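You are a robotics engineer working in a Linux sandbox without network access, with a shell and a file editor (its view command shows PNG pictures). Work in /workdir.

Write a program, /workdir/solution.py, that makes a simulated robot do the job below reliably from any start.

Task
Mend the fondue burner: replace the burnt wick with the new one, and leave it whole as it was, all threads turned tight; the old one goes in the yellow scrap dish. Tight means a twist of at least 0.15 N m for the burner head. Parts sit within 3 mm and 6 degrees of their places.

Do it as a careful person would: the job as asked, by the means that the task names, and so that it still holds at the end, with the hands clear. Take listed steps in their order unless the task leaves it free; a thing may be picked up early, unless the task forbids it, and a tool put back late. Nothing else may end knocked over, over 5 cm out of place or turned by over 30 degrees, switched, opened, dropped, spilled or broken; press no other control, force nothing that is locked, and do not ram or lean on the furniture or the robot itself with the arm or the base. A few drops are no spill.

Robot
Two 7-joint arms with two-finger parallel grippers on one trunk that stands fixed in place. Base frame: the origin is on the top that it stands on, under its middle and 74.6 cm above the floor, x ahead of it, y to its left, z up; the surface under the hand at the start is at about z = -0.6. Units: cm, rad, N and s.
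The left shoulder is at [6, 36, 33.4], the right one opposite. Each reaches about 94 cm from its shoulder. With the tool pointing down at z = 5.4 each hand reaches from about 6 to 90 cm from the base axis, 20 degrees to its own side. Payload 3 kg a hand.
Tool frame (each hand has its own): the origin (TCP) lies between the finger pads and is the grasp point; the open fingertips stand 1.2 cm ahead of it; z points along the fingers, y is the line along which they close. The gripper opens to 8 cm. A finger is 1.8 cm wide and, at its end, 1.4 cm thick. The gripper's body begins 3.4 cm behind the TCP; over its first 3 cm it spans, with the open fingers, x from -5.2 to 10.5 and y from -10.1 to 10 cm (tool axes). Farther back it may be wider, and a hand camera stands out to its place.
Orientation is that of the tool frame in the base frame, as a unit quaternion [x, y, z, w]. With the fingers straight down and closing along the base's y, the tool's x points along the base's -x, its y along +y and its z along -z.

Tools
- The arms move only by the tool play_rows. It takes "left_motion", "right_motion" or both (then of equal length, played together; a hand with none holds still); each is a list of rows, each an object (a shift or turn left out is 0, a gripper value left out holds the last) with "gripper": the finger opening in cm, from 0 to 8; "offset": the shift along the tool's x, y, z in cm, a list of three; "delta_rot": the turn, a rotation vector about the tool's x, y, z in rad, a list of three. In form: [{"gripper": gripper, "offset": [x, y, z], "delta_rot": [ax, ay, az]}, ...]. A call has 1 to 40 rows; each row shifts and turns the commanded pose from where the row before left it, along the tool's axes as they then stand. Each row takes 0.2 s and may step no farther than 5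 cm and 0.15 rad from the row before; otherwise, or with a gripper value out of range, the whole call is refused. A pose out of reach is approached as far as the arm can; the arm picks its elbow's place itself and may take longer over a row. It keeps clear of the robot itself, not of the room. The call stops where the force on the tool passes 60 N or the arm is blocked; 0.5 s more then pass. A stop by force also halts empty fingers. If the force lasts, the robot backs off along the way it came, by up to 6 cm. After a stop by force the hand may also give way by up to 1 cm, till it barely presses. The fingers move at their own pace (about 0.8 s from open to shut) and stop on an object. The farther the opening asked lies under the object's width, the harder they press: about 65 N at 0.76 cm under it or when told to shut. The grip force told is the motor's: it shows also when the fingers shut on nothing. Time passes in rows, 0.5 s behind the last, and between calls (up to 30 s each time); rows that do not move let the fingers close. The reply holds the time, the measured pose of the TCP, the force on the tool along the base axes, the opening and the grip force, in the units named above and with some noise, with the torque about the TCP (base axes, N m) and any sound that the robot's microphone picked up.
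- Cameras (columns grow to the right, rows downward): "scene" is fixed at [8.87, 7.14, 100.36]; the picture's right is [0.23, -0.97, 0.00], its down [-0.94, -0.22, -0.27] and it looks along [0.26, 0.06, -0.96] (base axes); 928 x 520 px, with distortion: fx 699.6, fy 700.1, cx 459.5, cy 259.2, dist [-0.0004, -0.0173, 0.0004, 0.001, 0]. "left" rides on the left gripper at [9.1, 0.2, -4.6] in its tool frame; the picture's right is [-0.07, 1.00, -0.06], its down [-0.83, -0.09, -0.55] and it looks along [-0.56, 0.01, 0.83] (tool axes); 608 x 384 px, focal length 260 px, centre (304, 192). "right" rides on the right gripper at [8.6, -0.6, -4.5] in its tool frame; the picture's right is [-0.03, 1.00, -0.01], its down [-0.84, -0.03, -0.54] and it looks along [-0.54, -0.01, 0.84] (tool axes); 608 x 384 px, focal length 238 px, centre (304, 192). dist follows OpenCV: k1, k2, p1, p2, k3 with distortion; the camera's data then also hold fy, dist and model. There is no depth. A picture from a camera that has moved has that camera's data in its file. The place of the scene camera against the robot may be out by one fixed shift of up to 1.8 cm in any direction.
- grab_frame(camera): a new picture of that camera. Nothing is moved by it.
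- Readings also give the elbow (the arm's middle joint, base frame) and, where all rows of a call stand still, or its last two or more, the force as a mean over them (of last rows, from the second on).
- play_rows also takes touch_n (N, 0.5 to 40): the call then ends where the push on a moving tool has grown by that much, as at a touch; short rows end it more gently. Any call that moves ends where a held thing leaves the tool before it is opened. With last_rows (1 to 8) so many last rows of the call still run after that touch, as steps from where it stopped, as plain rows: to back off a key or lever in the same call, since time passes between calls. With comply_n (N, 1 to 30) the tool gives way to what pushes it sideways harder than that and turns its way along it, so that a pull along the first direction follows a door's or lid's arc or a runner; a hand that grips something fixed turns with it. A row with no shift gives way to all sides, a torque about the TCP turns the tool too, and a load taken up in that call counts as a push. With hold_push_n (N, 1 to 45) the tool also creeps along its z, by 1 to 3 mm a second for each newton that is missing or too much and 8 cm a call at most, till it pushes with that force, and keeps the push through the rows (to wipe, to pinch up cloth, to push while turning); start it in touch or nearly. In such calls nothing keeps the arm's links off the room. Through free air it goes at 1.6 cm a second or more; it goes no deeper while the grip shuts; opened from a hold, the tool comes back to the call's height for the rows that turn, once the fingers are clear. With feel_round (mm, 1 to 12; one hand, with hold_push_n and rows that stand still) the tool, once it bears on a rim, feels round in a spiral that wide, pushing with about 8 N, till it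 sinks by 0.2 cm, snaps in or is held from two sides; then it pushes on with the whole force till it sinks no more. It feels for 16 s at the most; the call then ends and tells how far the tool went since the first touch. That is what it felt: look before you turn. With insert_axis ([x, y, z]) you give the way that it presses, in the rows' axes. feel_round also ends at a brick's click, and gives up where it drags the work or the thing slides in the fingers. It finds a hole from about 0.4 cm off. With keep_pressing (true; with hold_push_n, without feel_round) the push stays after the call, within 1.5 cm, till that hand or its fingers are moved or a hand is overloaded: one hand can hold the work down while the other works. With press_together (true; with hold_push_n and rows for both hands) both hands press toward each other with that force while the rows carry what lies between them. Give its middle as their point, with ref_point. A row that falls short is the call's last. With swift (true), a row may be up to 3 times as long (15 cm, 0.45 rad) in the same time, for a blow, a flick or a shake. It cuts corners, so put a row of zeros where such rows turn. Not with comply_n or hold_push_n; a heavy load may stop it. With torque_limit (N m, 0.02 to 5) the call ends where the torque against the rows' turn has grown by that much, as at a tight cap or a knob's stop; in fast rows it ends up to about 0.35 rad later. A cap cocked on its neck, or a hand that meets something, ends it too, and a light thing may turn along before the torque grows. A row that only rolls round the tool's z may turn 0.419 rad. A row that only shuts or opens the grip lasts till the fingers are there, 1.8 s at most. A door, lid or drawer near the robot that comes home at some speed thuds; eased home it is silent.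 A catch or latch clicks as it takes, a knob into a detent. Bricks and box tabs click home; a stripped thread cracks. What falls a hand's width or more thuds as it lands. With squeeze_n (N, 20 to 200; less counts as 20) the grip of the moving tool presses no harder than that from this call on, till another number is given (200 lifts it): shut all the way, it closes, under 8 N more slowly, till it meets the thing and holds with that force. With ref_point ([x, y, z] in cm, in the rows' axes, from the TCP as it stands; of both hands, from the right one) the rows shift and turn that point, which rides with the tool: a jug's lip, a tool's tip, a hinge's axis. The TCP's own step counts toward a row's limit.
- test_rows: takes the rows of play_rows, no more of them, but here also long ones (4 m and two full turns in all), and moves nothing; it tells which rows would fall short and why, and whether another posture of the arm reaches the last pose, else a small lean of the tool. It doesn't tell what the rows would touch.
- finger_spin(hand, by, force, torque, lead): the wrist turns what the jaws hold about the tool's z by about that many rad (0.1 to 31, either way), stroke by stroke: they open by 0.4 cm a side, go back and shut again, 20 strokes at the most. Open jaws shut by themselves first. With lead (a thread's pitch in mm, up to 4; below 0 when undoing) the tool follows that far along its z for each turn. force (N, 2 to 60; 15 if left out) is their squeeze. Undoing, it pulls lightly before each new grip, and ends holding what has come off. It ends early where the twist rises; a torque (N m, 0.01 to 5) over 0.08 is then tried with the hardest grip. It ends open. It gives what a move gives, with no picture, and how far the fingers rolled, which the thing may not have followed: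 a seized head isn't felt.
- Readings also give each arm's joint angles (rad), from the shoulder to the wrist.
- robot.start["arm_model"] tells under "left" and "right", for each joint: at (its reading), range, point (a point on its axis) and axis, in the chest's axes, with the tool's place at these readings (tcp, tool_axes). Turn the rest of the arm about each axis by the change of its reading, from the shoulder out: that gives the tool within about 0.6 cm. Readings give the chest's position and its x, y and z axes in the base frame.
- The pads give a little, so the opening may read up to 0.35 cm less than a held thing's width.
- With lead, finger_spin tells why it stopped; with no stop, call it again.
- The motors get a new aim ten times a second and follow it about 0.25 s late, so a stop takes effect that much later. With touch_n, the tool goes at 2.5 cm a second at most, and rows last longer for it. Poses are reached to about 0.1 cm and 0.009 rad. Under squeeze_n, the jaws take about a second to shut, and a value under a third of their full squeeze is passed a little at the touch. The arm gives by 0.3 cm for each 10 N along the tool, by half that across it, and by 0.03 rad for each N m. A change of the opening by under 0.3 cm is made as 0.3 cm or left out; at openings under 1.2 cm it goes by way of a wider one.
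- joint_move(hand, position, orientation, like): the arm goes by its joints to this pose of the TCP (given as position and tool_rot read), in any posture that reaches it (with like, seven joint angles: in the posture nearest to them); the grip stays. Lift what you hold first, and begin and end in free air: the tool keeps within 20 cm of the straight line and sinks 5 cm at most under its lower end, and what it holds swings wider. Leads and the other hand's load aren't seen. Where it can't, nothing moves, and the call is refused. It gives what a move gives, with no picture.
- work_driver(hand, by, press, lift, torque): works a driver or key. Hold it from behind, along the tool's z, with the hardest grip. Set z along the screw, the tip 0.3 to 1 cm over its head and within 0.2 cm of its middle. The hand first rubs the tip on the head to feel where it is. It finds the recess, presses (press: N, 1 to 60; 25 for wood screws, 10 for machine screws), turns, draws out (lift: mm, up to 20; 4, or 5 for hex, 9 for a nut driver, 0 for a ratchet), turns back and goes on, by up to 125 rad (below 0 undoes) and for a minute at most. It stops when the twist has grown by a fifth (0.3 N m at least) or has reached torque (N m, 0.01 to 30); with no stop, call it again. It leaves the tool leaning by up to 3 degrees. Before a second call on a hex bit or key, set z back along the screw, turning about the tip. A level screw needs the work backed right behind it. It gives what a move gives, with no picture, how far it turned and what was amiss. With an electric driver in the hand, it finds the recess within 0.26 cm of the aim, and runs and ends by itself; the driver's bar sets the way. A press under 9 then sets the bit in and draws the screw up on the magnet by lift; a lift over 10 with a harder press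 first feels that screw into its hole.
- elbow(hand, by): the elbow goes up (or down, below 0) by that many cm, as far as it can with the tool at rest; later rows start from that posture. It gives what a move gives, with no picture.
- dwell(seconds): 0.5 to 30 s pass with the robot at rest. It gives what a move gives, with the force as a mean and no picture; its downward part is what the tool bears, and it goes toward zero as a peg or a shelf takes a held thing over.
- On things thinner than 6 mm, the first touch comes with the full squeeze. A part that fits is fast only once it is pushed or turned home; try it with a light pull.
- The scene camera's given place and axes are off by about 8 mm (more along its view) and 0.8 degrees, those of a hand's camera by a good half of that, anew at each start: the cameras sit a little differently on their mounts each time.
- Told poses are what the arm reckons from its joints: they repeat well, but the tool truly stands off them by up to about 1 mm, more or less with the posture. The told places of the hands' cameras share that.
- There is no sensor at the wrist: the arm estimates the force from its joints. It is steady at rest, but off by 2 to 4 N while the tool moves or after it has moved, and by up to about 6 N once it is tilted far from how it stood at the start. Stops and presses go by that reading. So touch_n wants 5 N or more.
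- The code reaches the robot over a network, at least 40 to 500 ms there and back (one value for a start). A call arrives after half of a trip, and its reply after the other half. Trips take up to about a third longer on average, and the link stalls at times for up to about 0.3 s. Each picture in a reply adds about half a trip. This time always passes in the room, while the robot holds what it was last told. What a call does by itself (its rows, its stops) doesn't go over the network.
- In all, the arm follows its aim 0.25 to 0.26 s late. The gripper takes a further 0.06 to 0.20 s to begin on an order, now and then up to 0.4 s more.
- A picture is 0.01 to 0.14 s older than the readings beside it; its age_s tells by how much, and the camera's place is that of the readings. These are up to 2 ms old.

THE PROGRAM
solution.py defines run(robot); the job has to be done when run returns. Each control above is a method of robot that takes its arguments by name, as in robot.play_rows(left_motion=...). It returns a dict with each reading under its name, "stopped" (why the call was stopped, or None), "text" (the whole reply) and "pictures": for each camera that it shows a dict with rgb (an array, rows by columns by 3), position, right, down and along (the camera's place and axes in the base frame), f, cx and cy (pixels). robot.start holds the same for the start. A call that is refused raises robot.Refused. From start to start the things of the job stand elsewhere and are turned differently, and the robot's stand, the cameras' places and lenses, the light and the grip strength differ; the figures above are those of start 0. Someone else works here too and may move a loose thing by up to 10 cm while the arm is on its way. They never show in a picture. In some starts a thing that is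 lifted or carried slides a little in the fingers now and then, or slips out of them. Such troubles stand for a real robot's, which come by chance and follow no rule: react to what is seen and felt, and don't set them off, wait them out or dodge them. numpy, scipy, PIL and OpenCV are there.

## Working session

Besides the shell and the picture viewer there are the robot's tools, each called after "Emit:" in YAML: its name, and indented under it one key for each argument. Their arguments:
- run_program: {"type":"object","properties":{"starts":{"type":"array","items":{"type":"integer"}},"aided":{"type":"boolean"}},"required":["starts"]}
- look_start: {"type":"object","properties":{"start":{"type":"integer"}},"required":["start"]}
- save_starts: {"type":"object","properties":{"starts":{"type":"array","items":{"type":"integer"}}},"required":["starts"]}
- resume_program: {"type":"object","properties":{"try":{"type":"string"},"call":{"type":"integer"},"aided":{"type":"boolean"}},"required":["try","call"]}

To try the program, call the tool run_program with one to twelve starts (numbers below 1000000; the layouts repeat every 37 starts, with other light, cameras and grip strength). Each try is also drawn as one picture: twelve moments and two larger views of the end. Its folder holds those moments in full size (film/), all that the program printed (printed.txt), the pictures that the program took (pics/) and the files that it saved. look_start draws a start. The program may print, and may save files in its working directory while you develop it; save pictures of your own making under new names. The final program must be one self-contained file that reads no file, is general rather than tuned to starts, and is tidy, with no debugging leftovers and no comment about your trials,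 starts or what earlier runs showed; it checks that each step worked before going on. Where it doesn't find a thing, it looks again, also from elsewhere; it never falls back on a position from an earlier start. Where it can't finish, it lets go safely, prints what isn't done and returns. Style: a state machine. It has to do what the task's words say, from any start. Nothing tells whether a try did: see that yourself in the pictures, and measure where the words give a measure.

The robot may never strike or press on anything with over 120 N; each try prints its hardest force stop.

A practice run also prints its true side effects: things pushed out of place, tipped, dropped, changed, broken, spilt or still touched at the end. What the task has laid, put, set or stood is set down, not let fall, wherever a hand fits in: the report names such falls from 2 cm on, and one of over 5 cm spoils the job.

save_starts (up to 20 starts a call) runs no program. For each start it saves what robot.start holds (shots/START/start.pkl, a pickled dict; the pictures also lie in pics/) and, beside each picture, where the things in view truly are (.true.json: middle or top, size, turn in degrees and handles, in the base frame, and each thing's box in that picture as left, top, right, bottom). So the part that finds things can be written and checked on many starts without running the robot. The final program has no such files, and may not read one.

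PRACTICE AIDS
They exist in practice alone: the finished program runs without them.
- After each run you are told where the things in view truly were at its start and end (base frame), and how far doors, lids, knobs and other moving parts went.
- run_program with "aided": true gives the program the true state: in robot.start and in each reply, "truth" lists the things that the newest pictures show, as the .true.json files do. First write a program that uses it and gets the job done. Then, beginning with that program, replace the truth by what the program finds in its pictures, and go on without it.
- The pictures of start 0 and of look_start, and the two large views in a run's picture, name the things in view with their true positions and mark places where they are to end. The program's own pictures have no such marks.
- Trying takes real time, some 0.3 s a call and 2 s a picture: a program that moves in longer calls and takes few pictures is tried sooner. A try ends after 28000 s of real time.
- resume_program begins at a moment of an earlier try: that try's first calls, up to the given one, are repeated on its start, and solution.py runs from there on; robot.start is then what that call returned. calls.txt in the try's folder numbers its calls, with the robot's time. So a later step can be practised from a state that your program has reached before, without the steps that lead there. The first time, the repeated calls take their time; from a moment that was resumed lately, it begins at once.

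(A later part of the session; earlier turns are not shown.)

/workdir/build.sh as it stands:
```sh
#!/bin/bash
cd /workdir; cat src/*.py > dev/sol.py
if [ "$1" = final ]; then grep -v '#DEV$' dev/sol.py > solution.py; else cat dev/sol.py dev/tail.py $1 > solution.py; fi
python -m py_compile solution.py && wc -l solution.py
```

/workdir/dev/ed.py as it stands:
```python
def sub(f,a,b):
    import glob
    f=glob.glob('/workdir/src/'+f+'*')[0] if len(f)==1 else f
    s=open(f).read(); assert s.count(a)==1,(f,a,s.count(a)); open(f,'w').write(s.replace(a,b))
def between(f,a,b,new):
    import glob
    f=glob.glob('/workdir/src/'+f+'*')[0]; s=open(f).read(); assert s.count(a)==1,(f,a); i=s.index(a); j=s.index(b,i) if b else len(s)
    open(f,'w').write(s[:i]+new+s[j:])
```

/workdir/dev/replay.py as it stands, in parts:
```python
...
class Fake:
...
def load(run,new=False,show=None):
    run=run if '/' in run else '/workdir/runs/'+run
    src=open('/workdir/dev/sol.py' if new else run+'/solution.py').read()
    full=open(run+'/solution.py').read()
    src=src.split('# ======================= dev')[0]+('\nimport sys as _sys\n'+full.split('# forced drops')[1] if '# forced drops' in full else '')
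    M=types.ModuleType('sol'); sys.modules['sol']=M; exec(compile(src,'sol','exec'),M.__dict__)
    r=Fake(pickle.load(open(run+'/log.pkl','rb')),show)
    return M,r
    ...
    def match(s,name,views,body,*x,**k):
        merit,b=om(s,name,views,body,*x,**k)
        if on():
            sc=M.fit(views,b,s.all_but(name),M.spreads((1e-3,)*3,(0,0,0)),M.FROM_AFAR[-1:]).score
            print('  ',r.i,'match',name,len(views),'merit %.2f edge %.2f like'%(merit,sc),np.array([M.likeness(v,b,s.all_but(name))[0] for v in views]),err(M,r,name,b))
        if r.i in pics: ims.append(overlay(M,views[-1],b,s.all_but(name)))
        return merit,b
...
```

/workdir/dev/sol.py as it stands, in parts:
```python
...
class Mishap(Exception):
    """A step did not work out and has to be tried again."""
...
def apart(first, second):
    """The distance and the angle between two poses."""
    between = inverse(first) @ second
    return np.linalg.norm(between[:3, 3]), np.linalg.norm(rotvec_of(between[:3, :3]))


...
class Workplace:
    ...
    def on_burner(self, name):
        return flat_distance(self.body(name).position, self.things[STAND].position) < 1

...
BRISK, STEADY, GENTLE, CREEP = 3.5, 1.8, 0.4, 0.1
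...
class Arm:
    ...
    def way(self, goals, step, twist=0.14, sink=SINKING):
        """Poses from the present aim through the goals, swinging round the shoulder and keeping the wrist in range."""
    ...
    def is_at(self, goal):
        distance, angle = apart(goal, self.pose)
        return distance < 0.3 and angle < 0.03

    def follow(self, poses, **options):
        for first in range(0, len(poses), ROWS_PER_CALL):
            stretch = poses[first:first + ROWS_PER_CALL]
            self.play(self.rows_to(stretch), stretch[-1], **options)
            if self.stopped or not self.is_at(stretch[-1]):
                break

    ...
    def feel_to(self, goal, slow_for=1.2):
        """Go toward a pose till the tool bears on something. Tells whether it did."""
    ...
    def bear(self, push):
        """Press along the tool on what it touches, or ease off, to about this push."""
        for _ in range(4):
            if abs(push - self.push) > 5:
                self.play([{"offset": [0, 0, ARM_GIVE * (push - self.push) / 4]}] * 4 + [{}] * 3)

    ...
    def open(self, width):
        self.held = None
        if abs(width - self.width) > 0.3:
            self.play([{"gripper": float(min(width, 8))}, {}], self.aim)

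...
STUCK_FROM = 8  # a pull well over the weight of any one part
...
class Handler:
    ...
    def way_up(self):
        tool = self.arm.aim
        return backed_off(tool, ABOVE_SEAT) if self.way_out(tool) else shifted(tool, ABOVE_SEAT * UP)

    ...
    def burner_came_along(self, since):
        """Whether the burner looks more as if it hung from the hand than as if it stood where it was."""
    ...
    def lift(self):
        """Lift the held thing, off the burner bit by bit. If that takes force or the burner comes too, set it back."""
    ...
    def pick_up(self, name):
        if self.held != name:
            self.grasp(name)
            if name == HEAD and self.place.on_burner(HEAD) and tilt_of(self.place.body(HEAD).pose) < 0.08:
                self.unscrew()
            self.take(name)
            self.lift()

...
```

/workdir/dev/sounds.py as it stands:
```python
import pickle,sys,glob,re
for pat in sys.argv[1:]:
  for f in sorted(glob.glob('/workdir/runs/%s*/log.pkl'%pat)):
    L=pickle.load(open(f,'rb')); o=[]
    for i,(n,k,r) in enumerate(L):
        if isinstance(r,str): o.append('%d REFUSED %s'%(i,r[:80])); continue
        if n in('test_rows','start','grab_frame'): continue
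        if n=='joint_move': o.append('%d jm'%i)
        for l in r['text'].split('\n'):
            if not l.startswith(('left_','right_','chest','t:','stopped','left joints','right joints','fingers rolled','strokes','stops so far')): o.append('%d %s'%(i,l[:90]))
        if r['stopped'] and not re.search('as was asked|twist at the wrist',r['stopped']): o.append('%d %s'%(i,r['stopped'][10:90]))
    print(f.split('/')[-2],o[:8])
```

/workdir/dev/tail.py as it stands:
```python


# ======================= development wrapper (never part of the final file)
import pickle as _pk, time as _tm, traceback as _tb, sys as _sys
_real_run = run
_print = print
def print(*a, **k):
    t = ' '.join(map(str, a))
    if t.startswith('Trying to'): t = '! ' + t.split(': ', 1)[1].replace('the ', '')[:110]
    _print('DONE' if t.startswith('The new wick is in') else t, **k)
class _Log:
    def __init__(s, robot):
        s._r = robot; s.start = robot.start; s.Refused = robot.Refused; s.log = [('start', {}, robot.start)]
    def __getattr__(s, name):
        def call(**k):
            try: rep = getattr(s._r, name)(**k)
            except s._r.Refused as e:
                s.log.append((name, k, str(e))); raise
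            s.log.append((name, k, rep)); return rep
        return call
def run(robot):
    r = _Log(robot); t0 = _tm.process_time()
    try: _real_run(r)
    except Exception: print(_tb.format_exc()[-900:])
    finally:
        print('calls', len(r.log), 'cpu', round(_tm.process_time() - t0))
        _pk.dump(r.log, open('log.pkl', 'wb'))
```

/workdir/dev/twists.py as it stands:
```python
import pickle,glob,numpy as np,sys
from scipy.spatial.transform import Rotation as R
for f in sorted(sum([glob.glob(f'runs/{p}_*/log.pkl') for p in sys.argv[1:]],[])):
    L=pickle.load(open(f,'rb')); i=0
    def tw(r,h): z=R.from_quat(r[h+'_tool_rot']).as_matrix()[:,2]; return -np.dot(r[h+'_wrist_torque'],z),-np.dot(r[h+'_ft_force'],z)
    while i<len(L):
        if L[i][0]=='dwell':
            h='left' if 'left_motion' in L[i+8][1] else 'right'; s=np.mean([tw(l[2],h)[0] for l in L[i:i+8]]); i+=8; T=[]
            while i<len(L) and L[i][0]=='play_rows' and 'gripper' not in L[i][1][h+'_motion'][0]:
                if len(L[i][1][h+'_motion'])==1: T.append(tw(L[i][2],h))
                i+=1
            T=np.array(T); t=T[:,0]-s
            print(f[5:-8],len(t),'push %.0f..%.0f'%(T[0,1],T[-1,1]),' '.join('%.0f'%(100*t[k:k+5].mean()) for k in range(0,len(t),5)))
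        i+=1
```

```bash
cd /workdir && python dev/twists.py 048; python dev/replay.py 048_start26 -c 60,540 2>&1 > /tmp/a.txt; grep -E 'lift<|shut<|>>>' /tmp/a.txt | cut -c1-130 | head -36; grep -E 'twist_at|bear<tighten' /tmp/a.txt | cut -c1-130; grep 'roll<tighten' /tmp/a.txt | awk 'NR%8==1' | cut -c1-130
```

```text
048_start11 22 push 30..28 10 12 15 24 59
048_start26 74 push 29..26 8 6 11 10 11 12 8 23 45 50 44 38 36 29 27
048_start31 32 push 29..26 7 -0 14 25 24 20 49
048_start7 25 push 27..27 14 19 28 21 45
60 t127 l lift<pick_up<remove_support [35.06, -22.86, 10.77] F [0.5, 0.4, -3.2] Tz 0.26 w 0.9 j3,7 0.152 -0.972  
61 t128 l lift<pick_up<remove_support [35.1, -22.81, 11.2] F [0.9, 0.6, -2.5] Tz 0.17 w 0.9 j3,7 0.154 -0.972  
62 grab left look<look<burner_came_along<lift<pick_up<remove_support
63 t132 l lift<pick_up<remove_support [35.11, -22.87, 13.13] F [1.9, 0.7, -3.3] Tz -0.06 w 0.9 j3,7 0.157 -0.97  
64 grab left look<look<burner_came_along<lift<pick_up<remove_support
85 t165 l shut<close_on<grasp<pick_up<remove_snu [36.49, -20.7, 8.31] F [1.1, 0.8, -1.2] Tz 0.12 w 1.26 j3,7 0.166 -0.99  
86 t166 l lift<pick_up<remove_snuffer [36.48, -20.64, 8.38] F [1.5, 0.9, -9.8] Tz 0.12 w 1.26 j3,7 0.168 -0.991  
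87 t167 l feel_to<lift<pick_up<remove_snuffer [36.51, -20.66, 8.83] F [2.1, 0.6, -0.4] Tz 0.08 w 1.28 j3,7 0.162 -0.983  
88 t169 l feel_to<lift<pick_up<remove_snuffer [36.5, -20.69, 8.36] F [0.3, 1.9, 2.9] Tz 0.1 w 1.28 j3,7 0.166 -0.983  
89 t170 l feel_to<lift<pick_up<remove_snuffer [36.5, -20.69, 8.36] F [0.0, 2.1, 3.4] Tz 0.09 w 1.26 j3,7 0.166 -0.983  
90 t171 l feel_to<lift<pick_up<remove_snuffer [36.5, -20.69, 8.36] F [0.1, 1.9, 2.9] Tz 0.09 w 1.26 j3,7 0.166 -0.983  
91 t171 l feel_to<lift<pick_up<remove_snuffer [36.5, -20.69, 8.36] F [0.2, 1.9, 3.1] Tz 0.1 w 1.26 j3,7 0.166 -0.983  
92 t172 l feel_to<lift<pick_up<remove_snuffer [36.5, -20.68, 8.36] F [-0.3, 2.7, 5.0] Tz 0.1 w 1.26 j3,7 0.166 -0.983  
93 t174 l bear<lift<pick_up<remove_snuffer [36.5, -20.68, 8.35] F [0.2, 1.8, 3.1] Tz 0.1 w 1.26 j3,7 0.166 -0.983  
   >>> 93 Trying to lift off the snuffer: the snuffer does not come free.
107 t193 l shut<close_on<grasp<pick_up<remove_snu [36.49, -20.65, 8.15] F [1.1, 0.0, 0.9] Tz -0.02 w 1.3 j3,7 0.054 -0.339  
108 t194 l lift<pick_up<remove_snuffer [36.51, -20.61, 8.37] F [1.1, 0.4, -8.3] Tz -0.04 w 1.3 j3,7 0.052 -0.335  
109 t195 l feel_to<lift<pick_up<remove_snuffer [36.54, -20.7, 8.82] F [0.9, 3.3, -1.2] Tz 0.03 w 1.3 j3,7 0.061 -0.349  
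110 t197 l feel_to<lift<pick_up<remove_snuffer [36.56, -20.71, 8.19] F [0.5, 1.5, 1.7] Tz 0.09 w 1.3 j3,7 0.061 -0.346  
111 t198 l feel_to<lift<pick_up<remove_snuffer [36.54, -20.71, 8.2] F [2.3, -1.3, -0.5] Tz 0.13 w 1.3 j3,7 0.056 -0.337  
112 t198 l feel_to<lift<pick_up<remove_snuffer [36.54, -20.71, 8.2] F [2.3, -1.4, -0.5] Tz 0.13 w 1.3 j3,7 0.056 -0.337  
113 t199 l feel_to<lift<pick_up<remove_snuffer [36.54, -20.71, 8.2] F [2.2, -1.3, -0.4] Tz 0.13 w 1.3 j3,7 0.056 -0.337  
114 t200 l feel_to<lift<pick_up<remove_snuffer [36.53, -20.71, 8.2] F [2.2, -1.2, -0.3] Tz 0.12 w 1.3 j3,7 0.056 -0.337  
   >>> 114 Trying to lift off the snuffer: the snuffer does not come free.
128 t219 l shut<close_on<grasp<pick_up<remove_snu [36.5, -20.66, 8.13] F [0.9, 1.0, 0.6] Tz 0.03 w 1.3 j3,7 -0.059 0.3  
129 t220 l lift<pick_up<remove_snuffer [36.53, -20.65, 8.32] F [1.8, 0.1, -6.3] Tz 0.03 w 1.3 j3,7 -0.058 0.298  
130 t221 l lift<pick_up<remove_snuffer [36.52, -20.7, 9.12] F [1.4, 0.3, 0.2] Tz -0.02 w 1.3 j3,7 -0.056 0.297  
131 t223 l lift<pick_up<remove_snuffer [36.52, -20.66, 9.58] F [0.9, 1.4, -0.9] Tz -0.05 w 1.3 j3,7 -0.056 0.297  
132 grab left look<look<burner_came_along<lift<pick_up<remove_snuffer
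133 t226 l lift<pick_up<remove_snuffer [36.5, -20.66, 11.41] F [0.9, 1.3, -0.7] Tz -0.16 w 1.3 j3,7 -0.056 0.3  
134 grab left look<look<burner_came_along<lift<pick_up<remove_snuffer
156 t260 l shut<close_on<grasp<loosen_head [36.31, -20.35, 6.81] F [0.4, -0.4, -0.4] Tz 0.02 w 2.5 j3,7 0.209 -0.929  
184 t303 l shut<close_on<grasp<pick_up<remove_hea [36.32, -20.43, 6.87] F [0.9, 0.8, 1.0] Tz 0.11 w 2.44 j3,7 0.183 -0.934  
190 t312 l shut<close_on<shift_grip<unscrew<pick_ [36.29, -20.41, 6.85] F [0.5, 0.2, 1.9] Tz -0.11 w 2.48 j3,7 0.377 -1.758  
205 t343 l shut<close_on<shift_grip<unscrew<pick_ [36.36, -20.4, 6.99] F [1.2, -2.5, 1.6] Tz 0.23 w 2.44 j3,7 0.382 -1.758  
217 t369 l shut<close_on<shift_grip<unscrew<pick_ [36.33, -20.4, 7.06] F [0.7, -0.1, 1.6] Tz -0.11 w 2.5 j3,7 0.38 -1.758  
419 t759 r twist_at_rest<tighten_head [38.41, -55.83, 44.01] F [0.1, 0.2, 0.3] Tz 0.07 w 2.18 j3,7 0.045 -0.826  
420 t761 r twist_at_rest<tighten_head [38.41, -55.83, 44.01] F [0.1, 0.4, 0.4] Tz 0.08 w 2.18 j3,7 0.045 -0.826  
421 t763 r twist_at_rest<tighten_head [38.41, -55.83, 44.01] F [0.2, 0.2, 0.4] Tz 0.08 w 2.18 j3,7 0.045 -0.826  
422 t765 r twist_at_rest<tighten_head [38.41, -55.83, 44.01] F [0.1, 0.2, 0.5] Tz 0.07 w 2.18 j3,7 0.045 -0.826  
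423 t767 r twist_at_rest<tighten_head [38.41, -55.83, 44.01] F [0.2, 0.3, 0.4] Tz 0.06 w 2.18 j3,7 0.045 -0.826  
424 t769 r twist_at_rest<tighten_head [38.41, -55.83, 44.01] F [0.2, 0.2, 0.3] Tz 0.07 w 2.18 j3,7 0.045 -0.826  
425 t771 r twist_at_rest<tighten_head [38.41, -55.83, 44.01] F [0.1, 0.3, 0.4] Tz 0.07 w 2.18 j3,7 0.045 -0.826  
426 t773 r twist_at_rest<tighten_head [38.41, -55.83, 44.01] F [0.1, 0.2, 0.3] Tz 0.05 w 2.18 j3,7 0.045 -0.826  
427 t775 l bear<tighten_head [36.41, -20.27, 6.78] F [-1.6, 8.2, 12.8] Tz 0.17 w 2.5 j3,7 0.206 -0.969  
428 t777 l bear<tighten_head [36.39, -20.31, 6.71] F [-2.5, 8.6, 20.0] Tz 0.17 w 2.5 j3,7 0.206 -0.969  
429 t779 l bear<tighten_head [36.39, -20.32, 6.71] F [-3.4, 10.4, 24.3] Tz 0.18 w 2.5 j3,7 0.206 -0.969  
430 t781 l bear<tighten_head [36.39, -20.32, 6.71] F [-4.0, 11.4, 26.6] Tz 0.16 w 2.5 j3,7 0.206 -0.969  
505 t839 l bear<tighten_head [36.14, -20.55, 6.7] F [-5.7, 3.0, 15.3] Tz 0.44 w 2.48 j3,7 0.386 -1.728  
506 t841 l bear<tighten_head [36.17, -20.54, 6.69] F [-4.1, -0.3, 8.6] Tz 0.37 w 2.48 j3,7 0.387 -1.731  
507 t843 l bear<tighten_head [36.17, -20.54, 6.69] F [-3.5, -1.3, 6.5] Tz 0.32 w 2.48 j3,7 0.387 -1.733  
508 t845 l bear<tighten_head [36.17, -20.54, 6.69] F [-2.4, -3.3, 2.2] Tz 0.29 w 2.48 j3,7 0.387 -1.733  
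431 t782 l roll<tighten_head [36.39, -20.33, 6.7] F [-4.3, 12.6, 28.8] Tz 0.22 w 2.5 j3,7 0.209 -0.981  
439 t788 l roll<tighten_head [36.4, -20.35, 6.7] F [-3.2, 11.5, 26.9] Tz 0.22 w 2.5 j3,7 0.229 -1.059  
447 t794 l roll<tighten_head [36.35, -20.4, 6.69] F [-4.0, 9.5, 26.0] Tz 0.32 w 2.5 j3,7 0.248 -1.138  
455 t800 l roll<tighten_head [36.26, -20.48, 6.7] F [-5.4, 6.9, 25.7] Tz 0.22 w 2.5 j3,7 0.269 -1.229  
463 t806 l roll<tighten_head [36.17, -20.55, 6.71] F [-8.8, 7.7, 25.5] Tz 0.2 w 2.46 j3,7 0.288 -1.306  
471 t812 l roll<tighten_head [36.06, -20.57, 6.7] F [-7.6, 5.9, 25.5] Tz 0.53 w 2.46 j3,7 0.309 -1.386  
479 t818 l roll<tighten_head [36.04, -20.66, 6.7] F [-8.9, 5.4, 25.3] Tz 0.6 w 2.46 j3,7 0.326 -1.461  
487 t824 l roll<tighten_head [36.04, -20.69, 6.7] F [-10.7, 5.3, 25.4] Tz 0.56 w 2.5 j3,7 0.347 -1.55  
495 t830 l roll<tighten_head [36.04, -20.62, 6.71] F [-8.0, 5.6, 25.5] Tz 0.49 w 2.5 j3,7 0.365 -1.63  
503 t836 l roll<tighten_head [36.12, -20.56, 6.7] F [-8.1, 7.9, 26.3] Tz 0.46 w 2.48 j3,7 0.382 -1.714  
```

```bash
cd /workdir && cat > dev/lifts.py <<'E'
import pickle,glob,numpy as np,sys
for f in sorted(sum([glob.glob(f'/workdir/runs/{p}_*/log.pkl') for p in sys.argv[1:]],[])):
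    L=[l for l in pickle.load(open(f,'rb')) if l[0]=='play_rows' and not isinstance(l[2],str)]; s=f.split('/')[-2]
    for i,(n,k,r) in enumerate(L):
        h='left' if 'left_motion' in k else 'right'
        if k.get('squeeze_n')==30 and r[h+'_position'][2]>6.5:
            s+=' | %s F%s:'%(h[0],r[h+'_ft_force'])+''.join(' %.2f/%.0f'%(l[2][h+'_position'][2]-r[h+'_position'][2],l[2][h+'_ft_force'][2]) for l in L[i+1:i+5])
    print(s)
E
python dev/lifts.py 045 048
```

```text
045_start14 | l F[-1.2, -1.6, 1.6]: 0.48/2 0.86/1 1.33/0 3.25/1
045_start2 | l F[-1.7, -1.5, 0.6]: 0.46/0 0.86/0 1.38/-0 3.22/-1
045_start20 | l F[0.5, 0.2, 1.1]: 0.02/-7 1.30/1 1.17/1 3.21/0
045_start26 | r F[0.3, 0.1, 0.9]: 0.43/-0 0.94/-1 1.37/-1 3.28/-1
045_start31 | l F[0.6, 1.8, 0.9]: 0.22/-5 0.75/-6 1.37/-6 3.32/-7
045_start9 | l F[0.1, -0.2, 1.6]: 0.42/-1 0.88/-2 1.33/-2 3.27/-1 | l F[-0.4, 0.9, 0.9]: 0.41/-1 0.86/-2 1.32/-1 3.26/-2
048_start11 | l F[1.0, 1.5, 1.8]: 0.49/0 0.90/2 1.35/1 3.33/-1
048_start26 | l F[1.1, 0.8, -1.2]: 0.07/-10 0.52/-0 0.05/3 0.05/3 | l F[1.1, 0.0, 0.9]: 0.22/-8 0.67/-1 0.04/2 0.05/-0 | l F[0.9, 1.0, 0.6]: 0.19/-6 0.99/0 1.45/-1 3.28/-1
048_start31 | l F[1.1, 1.2, 0.2]: 0.29/-6 0.96/-0 1.31/-0 3.26/-1
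048_start7 | l F[0.0, 0.0, 1.6]: 0.35/-0 0.83/-1 1.35/-1 3.24/-1
```

```bash
cd /workdir && python - <<'E'
import sys; sys.path.insert(0,'dev')
from ed import *
between('f','    def lift(self):','    def pick_up(self, name):',
'''    def lift(self):
        """Lift the held thing, off the burner bit by bit. If it still holds fast after a centimetre, set it back."""
        arm, name, low = self.arm, self.arm.held, self.arm.aim
        from_burner = self.place.on_burner(name)
        poses = np.array(arm.way([self.way_up()], 1.5 * CREEP))
        for stage in np.split(poses, (3, 6, 9)) if from_burner else [poses]:
            arm.follow([*stage, stage[-1]])
            should_be_free = apart(low, stage[-1])[0] > 1
            stuck = should_be_free and (arm.push < -STUCK_FROM or (from_burner and self.burner_came_along(low)))
            if stuck or arm.stopped:
                self.set_back(low)
                raise Mishap(f"the {name} does not come free")

    def set_back(self, tool):
        arm = self.arm
        for _ in range(3):  # a weight that goes off the hand feels like a touch
            if arm.push < 5 and not arm.is_at(tool):
                arm.feel_to(tool)
        arm.bear(0)
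        arm.held = None

''')
E
./build.sh; awk 'length>120 && !/#DEV$/{print FILENAME": "FNR": "length}' src/*.py; rm -rf dev/src_v5; cp -r src dev/src_v5
```

```text
1860 solution.py
```

Emit:
run_program:
  starts: [124,125,126,127,128,129,130,131,132,133,134,135]

```text
start 124: the program ran to its end; ended at 738 s after 423 calls; force stops 0; side effects: none; picture: runs/049_start124/film.png
truly, at the start (base frame, cm): new wick middle [27.5, 22.0, 2.4], turned 60.0 degrees; snuffer middle [35.3, 1.9, 7.8], turned -91.0 degrees; pot support middle [36.4, 1.9, 10.1], turned -91.0 degrees; burner head middle [35.3, 1.9, 5.3], turned -91.0 degrees; yellow scrap dish top [38.0, 23.3, 1.4], turned 103.0 degrees; fondue burner leaflet middle [61.9, 13.6, 13.1], turned -95.0 degrees; scrap dish middle [38.0, 23.3, 2.0], turned -77.0 degrees; burner stand middle [35.3, 1.9, 5.8], turned -91.0 degrees; green work board middle [35.3, 1.9, 0.4], turned -91.0 degrees
truly, at the end (base frame, cm): snuffer middle [35.4, 2.0, 7.8], turned -107.0 degrees; pot support middle [36.5, 1.9, 10.1], turned -96.0 degrees; burner head middle [35.4, 1.9, 5.3], turned 45.0 degrees; burnt wick middle [38.1, 23.4, 2.8], turned -70.0 degrees; yellow scrap dish top [38.0, 23.3, 1.4], turned 103.0 degrees
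tight 38 -0.01 25 32 34 38 60 66
turned -0.1
DONE
calls 424 cpu 65

start 125: the program ran to its end; ended at 826 s after 471 calls; force stops 0; side effects: none; picture: runs/049_start125/film.png
truly, at the start (base frame, cm): new wick middle [24.4, 16.5, 2.5], turned -30.0 degrees; snuffer middle [34.1, -2.0, 7.8], turned -103.0 degrees; pot support middle [35.2, -2.3, 10.2], turned -103.0 degrees; burner head middle [34.1, -2.0, 5.4], turned -103.0 degrees; yellow scrap dish top [40.7, 21.2, 1.4], turned 174.0 degrees; fondue burner leaflet middle [65.2, 4.0, 13.1], turned -103.0 degrees; scrap dish middle [40.7, 21.2, 2.0], turned -6.0 degrees
truly, at the end (base frame, cm): snuffer middle [34.1, -2.0, 7.8], turned -75.0 degrees; pot support middle [35.3, -2.3, 10.2], turned -103.0 degrees; burner head middle [34.1, -2.0, 5.4], turned 15.0 degrees; burnt wick middle [40.7, 21.2, 2.8], turned -30.0 degrees; yellow scrap dish top [40.7, 21.2, 1.4], turned 174.0 degrees
tight 34 -0.19 48 49 55 56 60 70
turned 0.01
DONE
calls 472 cpu 85

start 126: the program ran to its end; ended at 876 s after 465 calls; force stops 0; side effects: none; picture: runs/049_start126/film.png
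truly, at the start (base frame, cm): new wick middle [21.0, 19.1, 0.5], turned -147.0 degrees; snuffer middle [34.9, 0.6, 7.0], turned -96.0 degrees; pot support middle [36.1, 0.5, 9.3], turned -96.0 degrees; burner head middle [34.9, 0.6, 4.6], turned -96.0 degrees; yellow scrap dish top [41.0, 21.6, 0.6], turned 164.0 degrees; fondue burner leaflet middle [62.0, 5.8, 12.3], turned -97.0 degrees; scrap dish middle [41.0, 21.6, 1.3], turned -16.0 degrees; burner stand middle [34.9, 0.6, 5.0], turned -96.0 degrees; green work board middle [34.9, 0.6, -0.4], turned -96.0 degrees
truly, at the end (base frame, cm): snuffer middle [34.9, 0.8, 7.0], turned -64.0 degrees; pot support middle [36.1, 0.7, 9.3], turned -96.0 degrees; burner head middle [34.9, 0.8, 4.6], turned -35.0 degrees; burnt wick middle [40.9, 21.6, 2.0], turned -49.0 degrees; yellow scrap dish top [41.0, 21.6, 0.6], turned 164.0 degrees
! new wick is no longer where it was.
tight 37 -0.0 21 42 40 41 58 64
turned -0.02
DONE
calls 466 cpu 93

start 127: the program ran to its end; ended at 866 s after 477 calls; force stops 0; side effects: none; picture: runs/049_start127/film.png
truly, at the start (base frame, cm): new wick middle [55.7, -19.8, 1.9], turned 86.0 degrees; snuffer middle [37.8, -20.7, 7.2], turned 148.0 degrees; pot support middle [37.2, -21.6, 9.5], turned 148.0 degrees; burner head middle [37.8, -20.7, 4.8], turned 148.0 degrees; yellow scrap dish top [54.9, -35.0, 0.8], turned 142.0 degrees; fondue burner leaflet middle [35.8, -51.5, 12.5], turned 147.0 degrees; burner stand middle [37.8, -20.7, 5.2], turned 148.0 degrees; green work board middle [37.8, -20.7, -0.1], turned 148.0 degrees; scrap dish middle [54.9, -35.0, 1.5], turned -38.0 degrees
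truly, at the end (base frame, cm): snuffer middle [38.1, -20.9, 7.2], turned 96.0 degrees; pot support middle [37.5, -21.9, 9.5], turned 146.0 degrees; burner head middle [38.1, -20.9, 4.8], turned -95.0 degrees; burnt wick middle [54.9, -35.0, 2.3], turned 130.0 degrees; yellow scrap dish top [54.9, -35.0, 0.8], turned 142.0 degrees; fondue burner leaflet middle [35.8, -51.5, 12.5], turned 147.0 degrees
tight 30 -0.08 20 50 52 55 57 67
! snuffer is no longer where it was.
turned -0.04
DONE
calls 478 cpu 96

start 128: the program ran to its end; ended at 841 s after 458 calls; force stops 0; side effects: none; picture: runs/049_start128/film.png
truly, at the start (base frame, cm): new wick middle [13.0, 24.4, 1.0], turned -162.0 degrees; snuffer middle [31.0, 9.1, 7.6], turned -82.0 degrees; pot support middle [32.2, 9.3, 10.0], turned -82.0 degrees; burner head middle [31.0, 9.1, 5.1], turned -82.0 degrees; yellow scrap dish top [29.2, 27.0, 1.1], turned -172.0 degrees; fondue burner leaflet middle [57.9, 17.5, 12.8], turned -79.0 degrees; scrap dish middle [29.2, 27.0, 1.7], turned 8.0 degrees; burner stand middle [31.0, 9.1, 5.6], turned -82.0 degrees; green work board middle [31.0, 9.1, 0.1], turned -82.0 degrees
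truly, at the end (base frame, cm): snuffer middle [31.1, 9.2, 7.6], turned -112.0 degrees; pot support middle [32.2, 9.4, 10.0], turned -82.0 degrees; burner head middle [31.1, 9.2, 5.1], turned 120.0 degrees; burnt wick middle [29.3, 27.2, 2.5], turned -90.0 degrees; yellow scrap dish top [29.2, 27.1, 1.1], turned -172.0 degrees
tight 32 -0.07 23 33 40 56 62 69
turned 0.0
DONE
calls 459 cpu 69

start 129: the program ran to its end; ended at 859 s after 464 calls; force stops 0; side effects: none; picture: runs/049_start129/film.png
truly, at the start (base frame, cm): new wick middle [31.8, 21.3, 1.8], turned -146.0 degrees; snuffer middle [27.7, 3.4, 7.0], turned -122.0 degrees; pot support middle [28.7, 2.8, 9.2], turned -122.0 degrees; burner head middle [27.7, 3.4, 4.6], turned -122.0 degrees; yellow scrap dish top [42.7, 21.5, 0.8], turned 48.0 degrees; fondue burner leaflet middle [57.1, 0.1, 12.5], turned -120.0 degrees; burner stand middle [27.7, 3.4, 5.0], turned -122.0 degrees; scrap dish middle [42.7, 21.5, 1.4], turned -132.0 degrees; green work board middle [27.7, 3.4, -0.2], turned -122.0 degrees
truly, at the end (base frame, cm): snuffer middle [27.9, 3.2, 7.0], turned -167.0 degrees; pot support middle [28.7, 2.6, 9.2], turned -127.0 degrees; burner head middle [27.8, 3.2, 4.6], turned 6.0 degrees; burnt wick middle [42.8, 21.5, 2.2], turned -50.0 degrees; yellow scrap dish top [42.7, 21.5, 0.8], turned 48.0 degrees
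tight 53 0.19 43 48 52 58 60 63
turned -0.07
DONE
calls 465 cpu 87

start 130: the program ran to its end; ended at 835 s after 472 calls; force stops 0; side effects: none; picture: runs/049_start130/film.png
truly, at the start (base frame, cm): new wick middle [56.1, -22.6, 1.8], turned 36.0 degrees; snuffer middle [37.9, -20.7, 7.2], turned 149.0 degrees; pot support middle [37.4, -21.7, 9.5], turned 149.0 degrees; burner head middle [37.9, -20.7, 4.8], turned 149.0 degrees; yellow scrap dish top [58.8, -34.7, 0.8], turned 144.0 degrees; fondue burner leaflet middle [33.8, -50.2, 12.5], turned 149.0 degrees; burner stand middle [37.9, -20.7, 5.2], turned 149.0 degrees; scrap dish middle [58.8, -34.7, 1.5], turned -36.0 degrees; green work board middle [37.9, -20.7, -0.2], turned 149.0 degrees
truly, at the end (base frame, cm): snuffer middle [37.3, -20.7, 7.2], turned -174.0 degrees; pot support middle [36.7, -21.6, 9.5], turned 146.0 degrees; burner head middle [37.4, -20.7, 4.8], turned -38.0 degrees; burnt wick middle [58.9, -34.9, 2.2], turned 130.0 degrees; yellow scrap dish top [58.8, -34.8, 0.8], turned 144.0 degrees; fondue burner leaflet middle [35.0, -49.5, 12.5], turned 147.0 degrees
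tight 33 0.05 29 31 36 37 53 66
turned -0.03
DONE
calls 473 cpu 71

start 131: the program ran to its end; ended at 1000 s after 529 calls; force stops 0; side effects: none; picture: runs/049_start131/film.png
truly, at the start (base frame, cm): new wick middle [61.2, -11.6, 1.2], turned -97.0 degrees; snuffer middle [39.1, -17.3, 7.8], turned 150.0 degrees; pot support middle [38.5, -18.3, 10.1], turned 150.0 degrees; burner head middle [39.1, -17.3, 5.4], turned 150.0 degrees; yellow scrap dish top [58.4, -32.1, 1.4], turned 158.0 degrees; fondue burner leaflet middle [35.6, -47.8, 13.1], turned 150.0 degrees; burner stand middle [39.1, -17.3, 5.8], turned 150.0 degrees; green work board middle [39.1, -17.3, 0.4], turned 150.0 degrees; scrap dish middle [58.4, -32.1, 2.0], turned -22.0 degrees
truly, at the end (base frame, cm): snuffer middle [39.4, -17.2, 7.8], turned -169.0 degrees; pot support middle [38.4, -18.0, 10.1], turned 131.0 degrees; burner head middle [39.3, -17.2, 5.4], turned -3.0 degrees; burnt wick middle [58.4, -32.1, 2.8], turned -111.0 degrees; yellow scrap dish top [58.4, -32.1, 1.4], turned 158.0 degrees; fondue burner leaflet middle [36.0, -47.6, 13.1], turned 149.0 degrees
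! burner head does not come free.
tight 42 -0.18 25 29 53 58 60 78
turned -0.34
DONE
calls 530 cpu 81

start 132: the program ran to its end; ended at 870 s after 473 calls; force stops 0; side effects: none; picture: runs/049_start132/film.png
truly, at the start (base frame, cm): new wick middle [31.8, 21.5, 2.1], turned -160.0 degrees; snuffer middle [35.5, -3.8, 7.6], turned -99.0 degrees; pot support middle [36.6, -4.0, 10.0], turned -99.0 degrees; burner head middle [35.5, -3.8, 5.1], turned -99.0 degrees; yellow scrap dish top [42.2, 20.8, 1.0], turned -103.0 degrees; fondue burner leaflet middle [64.9, 9.6, 12.8], turned -95.0 degrees; burner stand middle [35.5, -3.8, 5.6], turned -99.0 degrees; green work board middle [35.5, -3.8, 0.1], turned -99.0 degrees; scrap dish middle [42.2, 20.8, 1.7], turned 77.0 degrees
truly, at the end (base frame, cm): snuffer middle [35.4, -3.9, 7.6], turned -38.0 degrees; pot support middle [36.5, -4.1, 10.0], turned -100.0 degrees; burner head middle [35.4, -3.8, 5.1], turned 45.0 degrees; burnt wick middle [42.1, 20.9, 2.5], turned -28.0 degrees; yellow scrap dish top [42.2, 20.8, 1.0], turned -103.0 degrees
! snuffer does not come free.
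! new wick is no longer where it was.
tight 37 -0.02 49 45 48 55 58 63
turned -0.02
DONE
calls 474 cpu 99

start 133: the program ran to its end; ended at 888 s after 458 calls; force stops 0; side effects: none; picture: runs/049_start133/film.png
truly, at the start (base frame, cm): new wick middle [15.7, 19.3, 1.3], turned 38.0 degrees; snuffer middle [33.7, 6.8, 8.0], turned -82.0 degrees; pot support middle [34.9, 7.0, 10.4], turned -82.0 degrees; burner head middle [33.7, 6.8, 5.5], turned -82.0 degrees; yellow scrap dish top [29.4, 28.0, 1.5], turned -77.0 degrees; fondue burner leaflet middle [59.4, 23.7, 13.1], turned -84.0 degrees; burner stand middle [33.7, 6.8, 6.0], turned -82.0 degrees; green work board middle [33.7, 6.8, 0.5], turned -82.0 degrees; scrap dish middle [29.4, 28.0, 2.1], turned 103.0 degrees
truly, at the end (base frame, cm): snuffer middle [33.7, 6.9, 8.0], turned -22.0 degrees; pot support middle [34.9, 6.9, 10.4], turned -81.0 degrees; burner head middle [33.7, 6.8, 5.5], turned 98.0 degrees; burnt wick middle [29.5, 28.0, 2.9], turned -70.0 degrees; yellow scrap dish top [29.4, 28.0, 1.5], turned -77.0 degrees
tight 26 -0.02 32 35 34 51 62 67
turned 0.0
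DONE
calls 459 cpu 89

start 134: the program ran to its end; ended at 848 s after 459 calls; force stops 0; side effects: none; picture: runs/049_start134/film.png
truly, at the start (base frame, cm): new wick middle [29.4, 19.6, 1.7], turned 65.0 degrees; snuffer middle [34.9, 1.1, 6.9], turned -94.0 degrees; pot support middle [36.0, 1.0, 9.2], turned -94.0 degrees; burner head middle [34.9, 1.1, 4.6], turned -94.0 degrees; yellow scrap dish top [39.2, 22.6, 0.8], turned 147.0 degrees; fondue burner leaflet middle [63.4, 12.9, 12.4], turned -95.0 degrees; scrap dish middle [39.2, 22.6, 1.5], turned -33.0 degrees; burner stand middle [34.9, 1.1, 5.0], turned -94.0 degrees; green work board middle [34.9, 1.1, -0.2], turned -94.0 degrees
truly, at the end (base frame, cm): snuffer middle [34.9, 1.1, 6.9], turned -74.0 degrees; pot support middle [36.0, 1.0, 9.2], turned -95.0 degrees; burner head middle [34.9, 1.1, 4.6], turned 106.0 degrees; burnt wick middle [39.2, 22.8, 2.1], turned -47.0 degrees; yellow scrap dish top [39.2, 22.6, 0.8], turned 147.0 degrees
! pot support slipped out of fingers.
tight 26 0.05 27 39 43 52 52 68
turned -0.03
DONE
calls 460 cpu 107

start 135: the program ran to its end; ended at 993 s after 468 calls; force stops 0; side effects: none; picture: runs/049_start135/film.png
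truly, at the start (base frame, cm): new wick middle [28.2, 27.3, 2.2], turned -121.0 degrees; snuffer middle [32.7, 4.5, 7.8], turned -99.0 degrees; pot support middle [33.8, 4.3, 10.2], turned -99.0 degrees; burner head middle [32.7, 4.5, 5.3], turned -99.0 degrees; yellow scrap dish top [38.2, 28.5, 1.1], turned -92.0 degrees; fondue burner leaflet middle [62.6, 12.1, 12.8], turned -99.0 degrees; scrap dish middle [38.2, 28.5, 1.8], turned 88.0 degrees
truly, at the end (base frame, cm): snuffer middle [32.5, 4.7, 7.8], turned -90.0 degrees; pot support middle [33.7, 4.5, 10.2], turned -100.0 degrees; burner head middle [32.5, 4.7, 5.3], turned 24.0 degrees; burnt wick middle [38.3, 28.4, 2.6], turned -70.0 degrees; yellow scrap dish top [38.2, 28.5, 1.1], turned -92.0 degrees
tight 26 -0.12 7 4 12 10 23 69
turned -0.01
DONE
calls 469 cpu 75
```

```bash
cd /workdir; python dev/twists.py 049; python dev/lifts.py 049; python dev/sounds.py 049; (python dev/replay.py 049_start130 -c 1,480 > /tmp/a.txt 2>&1 & python dev/replay.py 049_start131 -c 1,540 > /tmp/b.txt 2>&1; wait); python - <<'E'
import re,numpy as np
for f in ('/tmp/a.txt','/tmp/b.txt'):
    print(f); arms=''
    for l in open(f):
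        m=re.match(r'(\d+) t\d+ ([lr]) (\S+) (\[.*?\]) F (\[.*?\])',l)
        if m:
            if not arms.endswith(m[2]): arms+=' '+m[1]+m[2]
            if m[3].startswith(('move','straighten')) and np.linalg.norm(eval(m[5]))>4.5: print(l[:150].rstrip())
    print(arms)
E
```

```text
049_start124 37 push 28..24 1 11 6 5 9 15 32 63
049_start125 33 push 31..27 7 14 4 20 16 47 62
049_start126 36 push 33..28 11 10 14 -7 12 22 40 64
049_start127 29 push 26..25 17 26 19 22 32 58
049_start128 31 push 31..28 11 9 10 29 30 42 69
049_start129 52 push 33..31 8 14 18 17 17 17 27 21 19 46 62
049_start130 32 push 28..26 13 17 27 26 23 31 59
049_start131 41 push 27..24 16 18 22 21 27 25 22 45 78
049_start132 36 push 27..23 17 20 28 21 23 30 51 63
049_start133 25 push 29..27 19 20 38 39 50
049_start134 25 push 29..24 13 13 15 21 51
049_start135 25 push 30..28 -2 6 -4 -4 23
049_start124 | r F[-1.2, 0.4, -0.1]: 0.44/-1 0.83/-1 1.31/-1 3.26/-2
049_start125 | l F[0.1, -0.6, 1.2]: 0.04/-6 1.26/-0 1.26/1 3.27/-0
049_start126 | l F[2.5, -3.4, 2.2]: 0.45/1 0.88/1 1.35/-0 3.28/0
049_start127 | l F[0.5, 0.1, 1.9]: 0.43/1 0.91/-1 1.28/-0 3.25/-1
049_start128 | r F[-0.6, -1.8, 0.6]: 0.47/1 0.92/-1 1.33/0 3.26/1
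049_start129 | l F[0.9, 0.4, 0.5]: 0.39/1 0.83/-0 1.36/1 3.26/1
049_start130 | l F[0.2, -0.6, 0.6]: 0.50/-0 0.95/-1 1.33/-2 3.27/-2
049_start131 | l F[1.4, -1.1, 1.1]: 0.30/1 0.92/-1 1.36/-1 3.26/-2
049_start132 | l F[-0.4, -0.5, -1.6]: 0.27/-10 0.64/-11 1.43/-12 1.34/-12 | l F[-1.2, -0.3, -2.4]: 0.49/-3 0.90/-1 1.34/-2 3.31/-1
049_start133 | l F[1.0, 0.2, 1.2]: 0.39/0 0.88/0 1.29/0 3.25/0
049_start134 | l F[0.6, 0.5, 0.3]: 0.43/-1 0.88/-2 1.32/-1 3.23/-1
049_start135 | l F[-0.1, 0.1, 0.9]: 0.43/-0 0.86/0 1.31/-1 3.27/0
049_start124 []
049_start125 ['406 jm']
049_start126 []
049_start127 []
049_start128 []
049_start129 ['393 jm']
049_start130 []
049_start131 ['11 the right upper arm leant on something, up to 5 N', '485 the left tool went since the first touch: [0.1, 0.21, -0.78]', '485  row 3 (left hand): it sank and bears again, or is held from two sides; the comm']
049_start132 []
049_start133 []
049_start134 ['63  row 5 (left hand): the held thing left the tool; the commanded pose is now the ']
049_start135 []
/tmp/a.txt
292 t524 r move<travel<lower_onto_seat<fit [37.96, -20.6, 14.69] F [4.5, -1.6, 1.1] Tz -0.09 w 3.31 j3,7 0.0 -1.621
 1l 3r 32l 240r 308l 356r 364l 466r
/tmp/b.txt
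288 t570 r move<travel<look_at<look_for [58.32, -31.9, 17.19] F [0.4, -4.5, 1.1] Tz 0.22 w 7.99 j3,7 -0.143 -1.007
 1l 3r 32l 285r 353l 400r 408l 523r
```

View /workdir/runs/049_start130/film.png

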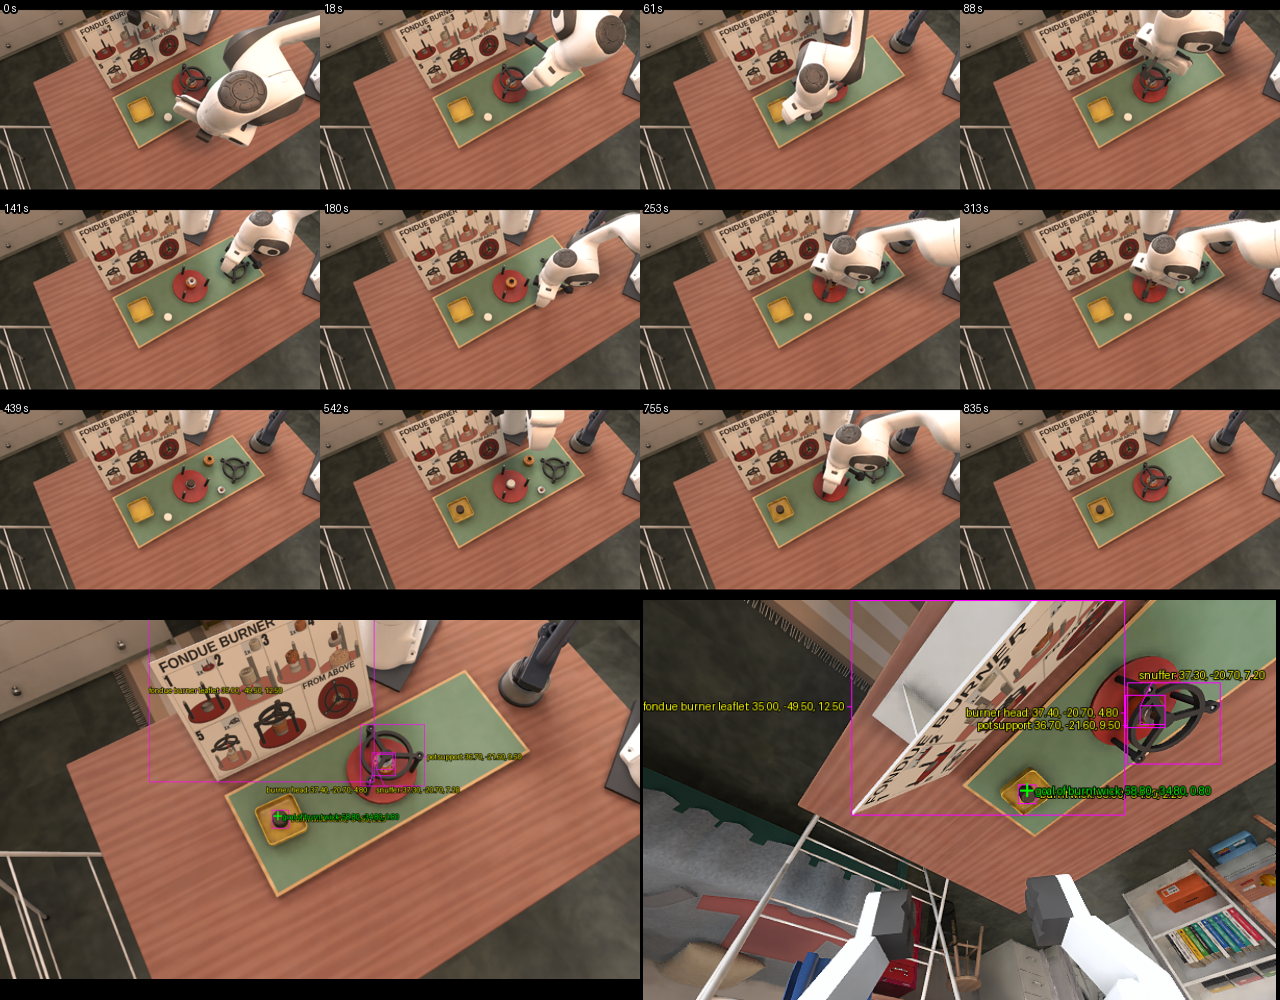

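```bash
cd /workdir && python - <<'E'
import pickle,glob,cv2,numpy as np
for s in (130,131):
    fs=sorted(glob.glob(f'runs/049_start{s}/film/*'));
    if s==130:
        a=cv2.imread(fs[0],0); print(a.shape); H,W=a.shape; box=(slice(int(.15*H),int(.3*H)),slice(int(.3*W),int(.42*W)))
        for f in fs:
            b=cv2.imread(f,0)
            if b.shape==a.shape: print(f.split('/')[-1],np.round(cv2.phaseCorrelate(np.float32(a[box]),np.float32(b[box]))[0],1),end='; ')
    L=pickle.load(open(f'runs/049_start{s}/log.pkl','rb')); print('\n',s); last=9
    for i,(n,k,r) in enumerate(L):
        if n in('play_rows','joint_move') and ('right_motion' in k or k.get('hand')=='right'):
            j=r['right_joint angles']
            if abs(j[0]-last)>0.06: print(i,'t%.0f'%r['t'],r['right_position'],j[:4]); last=j[0]
E
grep -l leant runs/*/calls.txt 2>/dev/null | head; python dev/sounds.py 037 040 045 048 | grep leant | cut -c1-200
```

```text
(400, 640)
00_0s.png [0. 0.]; 01_18s.png [-0. -0.]; 02_61s.png [-1.3  3.9]; 03_88s.png [-1.3  3.9]; 04_141s.png [-1.3  3.9]; 05_180s.png [-1.3  3.9]; 06_253s.png [-1.3  3.9]; 07_313s.png [-1.3  3.9]; 08_439s.png [-1.3  3.9]; 09_542s.png [-1.3  3.9]; 10_755s.png [-1.3  3.9]; 11_835s.png [-1.   3.6]; 
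 130
3 t9 [38.24, -42.22, 44.02] [-0.192, -0.738, 0.002, 2.459]
8 t16 [37.43, -19.97, 43.93] [0.305, -0.66, 0.126, 2.405]
11 t21 [32.48, -17.42, 23.9] [0.571, -0.648, 0.159, 2.972]
13 t23 [37.48, -20.06, 17.76] [0.476, -0.3, -0.009, 2.861]
15 t27 [40.09, -17.48, 17.23] [0.291, -0.051, 0.232, 2.548]
17 t29 [37.51, -20.02, 23.73] [0.222, -0.476, 0.267, 2.805]
20 t47 [58.97, -34.26, 17.02] [-0.007, 0.19, 0.038, 2.286]
23 t52 [38.35, -55.8, 44.06] [-0.237, -0.593, -0.244, 2.344]
26 t57 [37.95, -20.63, 43.99] [0.258, -0.658, 0.147, 2.402]
28 t61 [56.33, -22.15, 17.26] [0.15, 0.164, 0.119, 2.318]
31 t67 [38.34, -55.79, 44.12] [-0.278, -0.588, -0.215, 2.342]
241 t443 [38.04, -20.65, 44.11] [0.244, -0.658, 0.154, 2.398]
243 t448 [58.68, -34.66, 16.43] [0.045, 0.194, -0.019, 2.302]
246 t452 [38.1, -20.68, 19.91] [0.281, -0.363, 0.182, 2.838]
250 t458 [38.11, -20.68, 9.27] [0.407, 0.016, 0.04, 2.861]
264 t482 [58.78, -34.77, 12.59] [0.143, 0.281, -0.115, 2.307]
279 t500 [56.11, -22.51, 17.14] [0.3, 0.161, -0.037, 2.325]
283 t506 [56.04, -22.52, 7.19] [0.403, 0.394, -0.126, 2.323]
307 t546 [38.28, -55.87, 44.02] [-0.243, -0.593, -0.244, 2.346]
467 t825 [37.28, -20.68, 43.95] [0.279, -0.677, 0.134, 2.416]
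469 t829 [58.95, -34.82, 17.59] [0.075, 0.176, -0.052, 2.288]
472 t835 [38.33, -55.79, 43.98] [-0.248, -0.592, -0.239, 2.347]

 131
3 t9 [37.75, -38.29, 43.98] [-0.04, -0.773, -0.023, 2.482]
8 t21 [40.0, -18.97, 43.98] [0.41, -0.569, 0.045, 2.346]
11 t26 [34.91, -16.36, 23.89] [0.614, -0.534, 0.07, 2.896]
15 t32 [42.54, -16.51, 17.27] [0.445, 0.017, 0.068, 2.463]
17 t35 [40.0, -18.94, 23.83] [0.353, -0.372, 0.119, 2.726]
20 t54 [59.08, -33.54, 17.02] [0.152, 0.194, -0.105, 2.285]
23 t60 [38.37, -55.87, 44.01] [-0.072, -0.62, -0.374, 2.34]
26 t65 [39.02, -17.25, 44.07] [0.457, -0.571, 0.047, 2.346]
28 t70 [61.85, -13.26, 16.75] [0.387, 0.374, 0.0, 2.016]
31 t78 [38.39, -55.82, 43.96] [-0.091, -0.618, -0.358, 2.344]
286 t566 [39.13, -17.1, 43.93] [0.44, -0.569, 0.063, 2.346]
288 t570 [58.32, -31.9, 17.19] [0.222, 0.175, -0.143, 2.307]
291 t574 [39.19, -17.14, 20.5] [0.438, -0.288, 0.084, 2.754]
295 t582 [39.18, -17.14, 9.94] [0.508, 0.045, 0.007, 2.782]
309 t606 [58.42, -31.9, 12.4] [0.272, 0.284, -0.187, 2.313]
324 t629 [61.06, -11.51, 16.79] [0.522, 0.375, -0.106, 2.012]
352 t678 [38.5, -55.83, 44.06] [-0.126, -0.607, -0.33, 2.34]
524 t989 [39.14, -17.16, 43.99] [0.407, -0.567, 0.089, 2.342]
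526 t994 [58.43, -32.0, 18.23] [0.192, 0.155, -0.115, 2.299]
529 t1000 [38.33, -55.87, 43.97] [-0.171, -0.604, -0.297, 2.347]
037_start112 ['419 jm', '473 the left wrist leant on something, up to 22 N', '476 the left wrist leant on something, up to 10 N']
045_start14 ['361 heard: thud', "388  row 6 (right hand): the arm was blocked (arm near the robot's body); the comman", '389 the right forearm leant on something, up to 14 N', "389  row 15 (right hand
```

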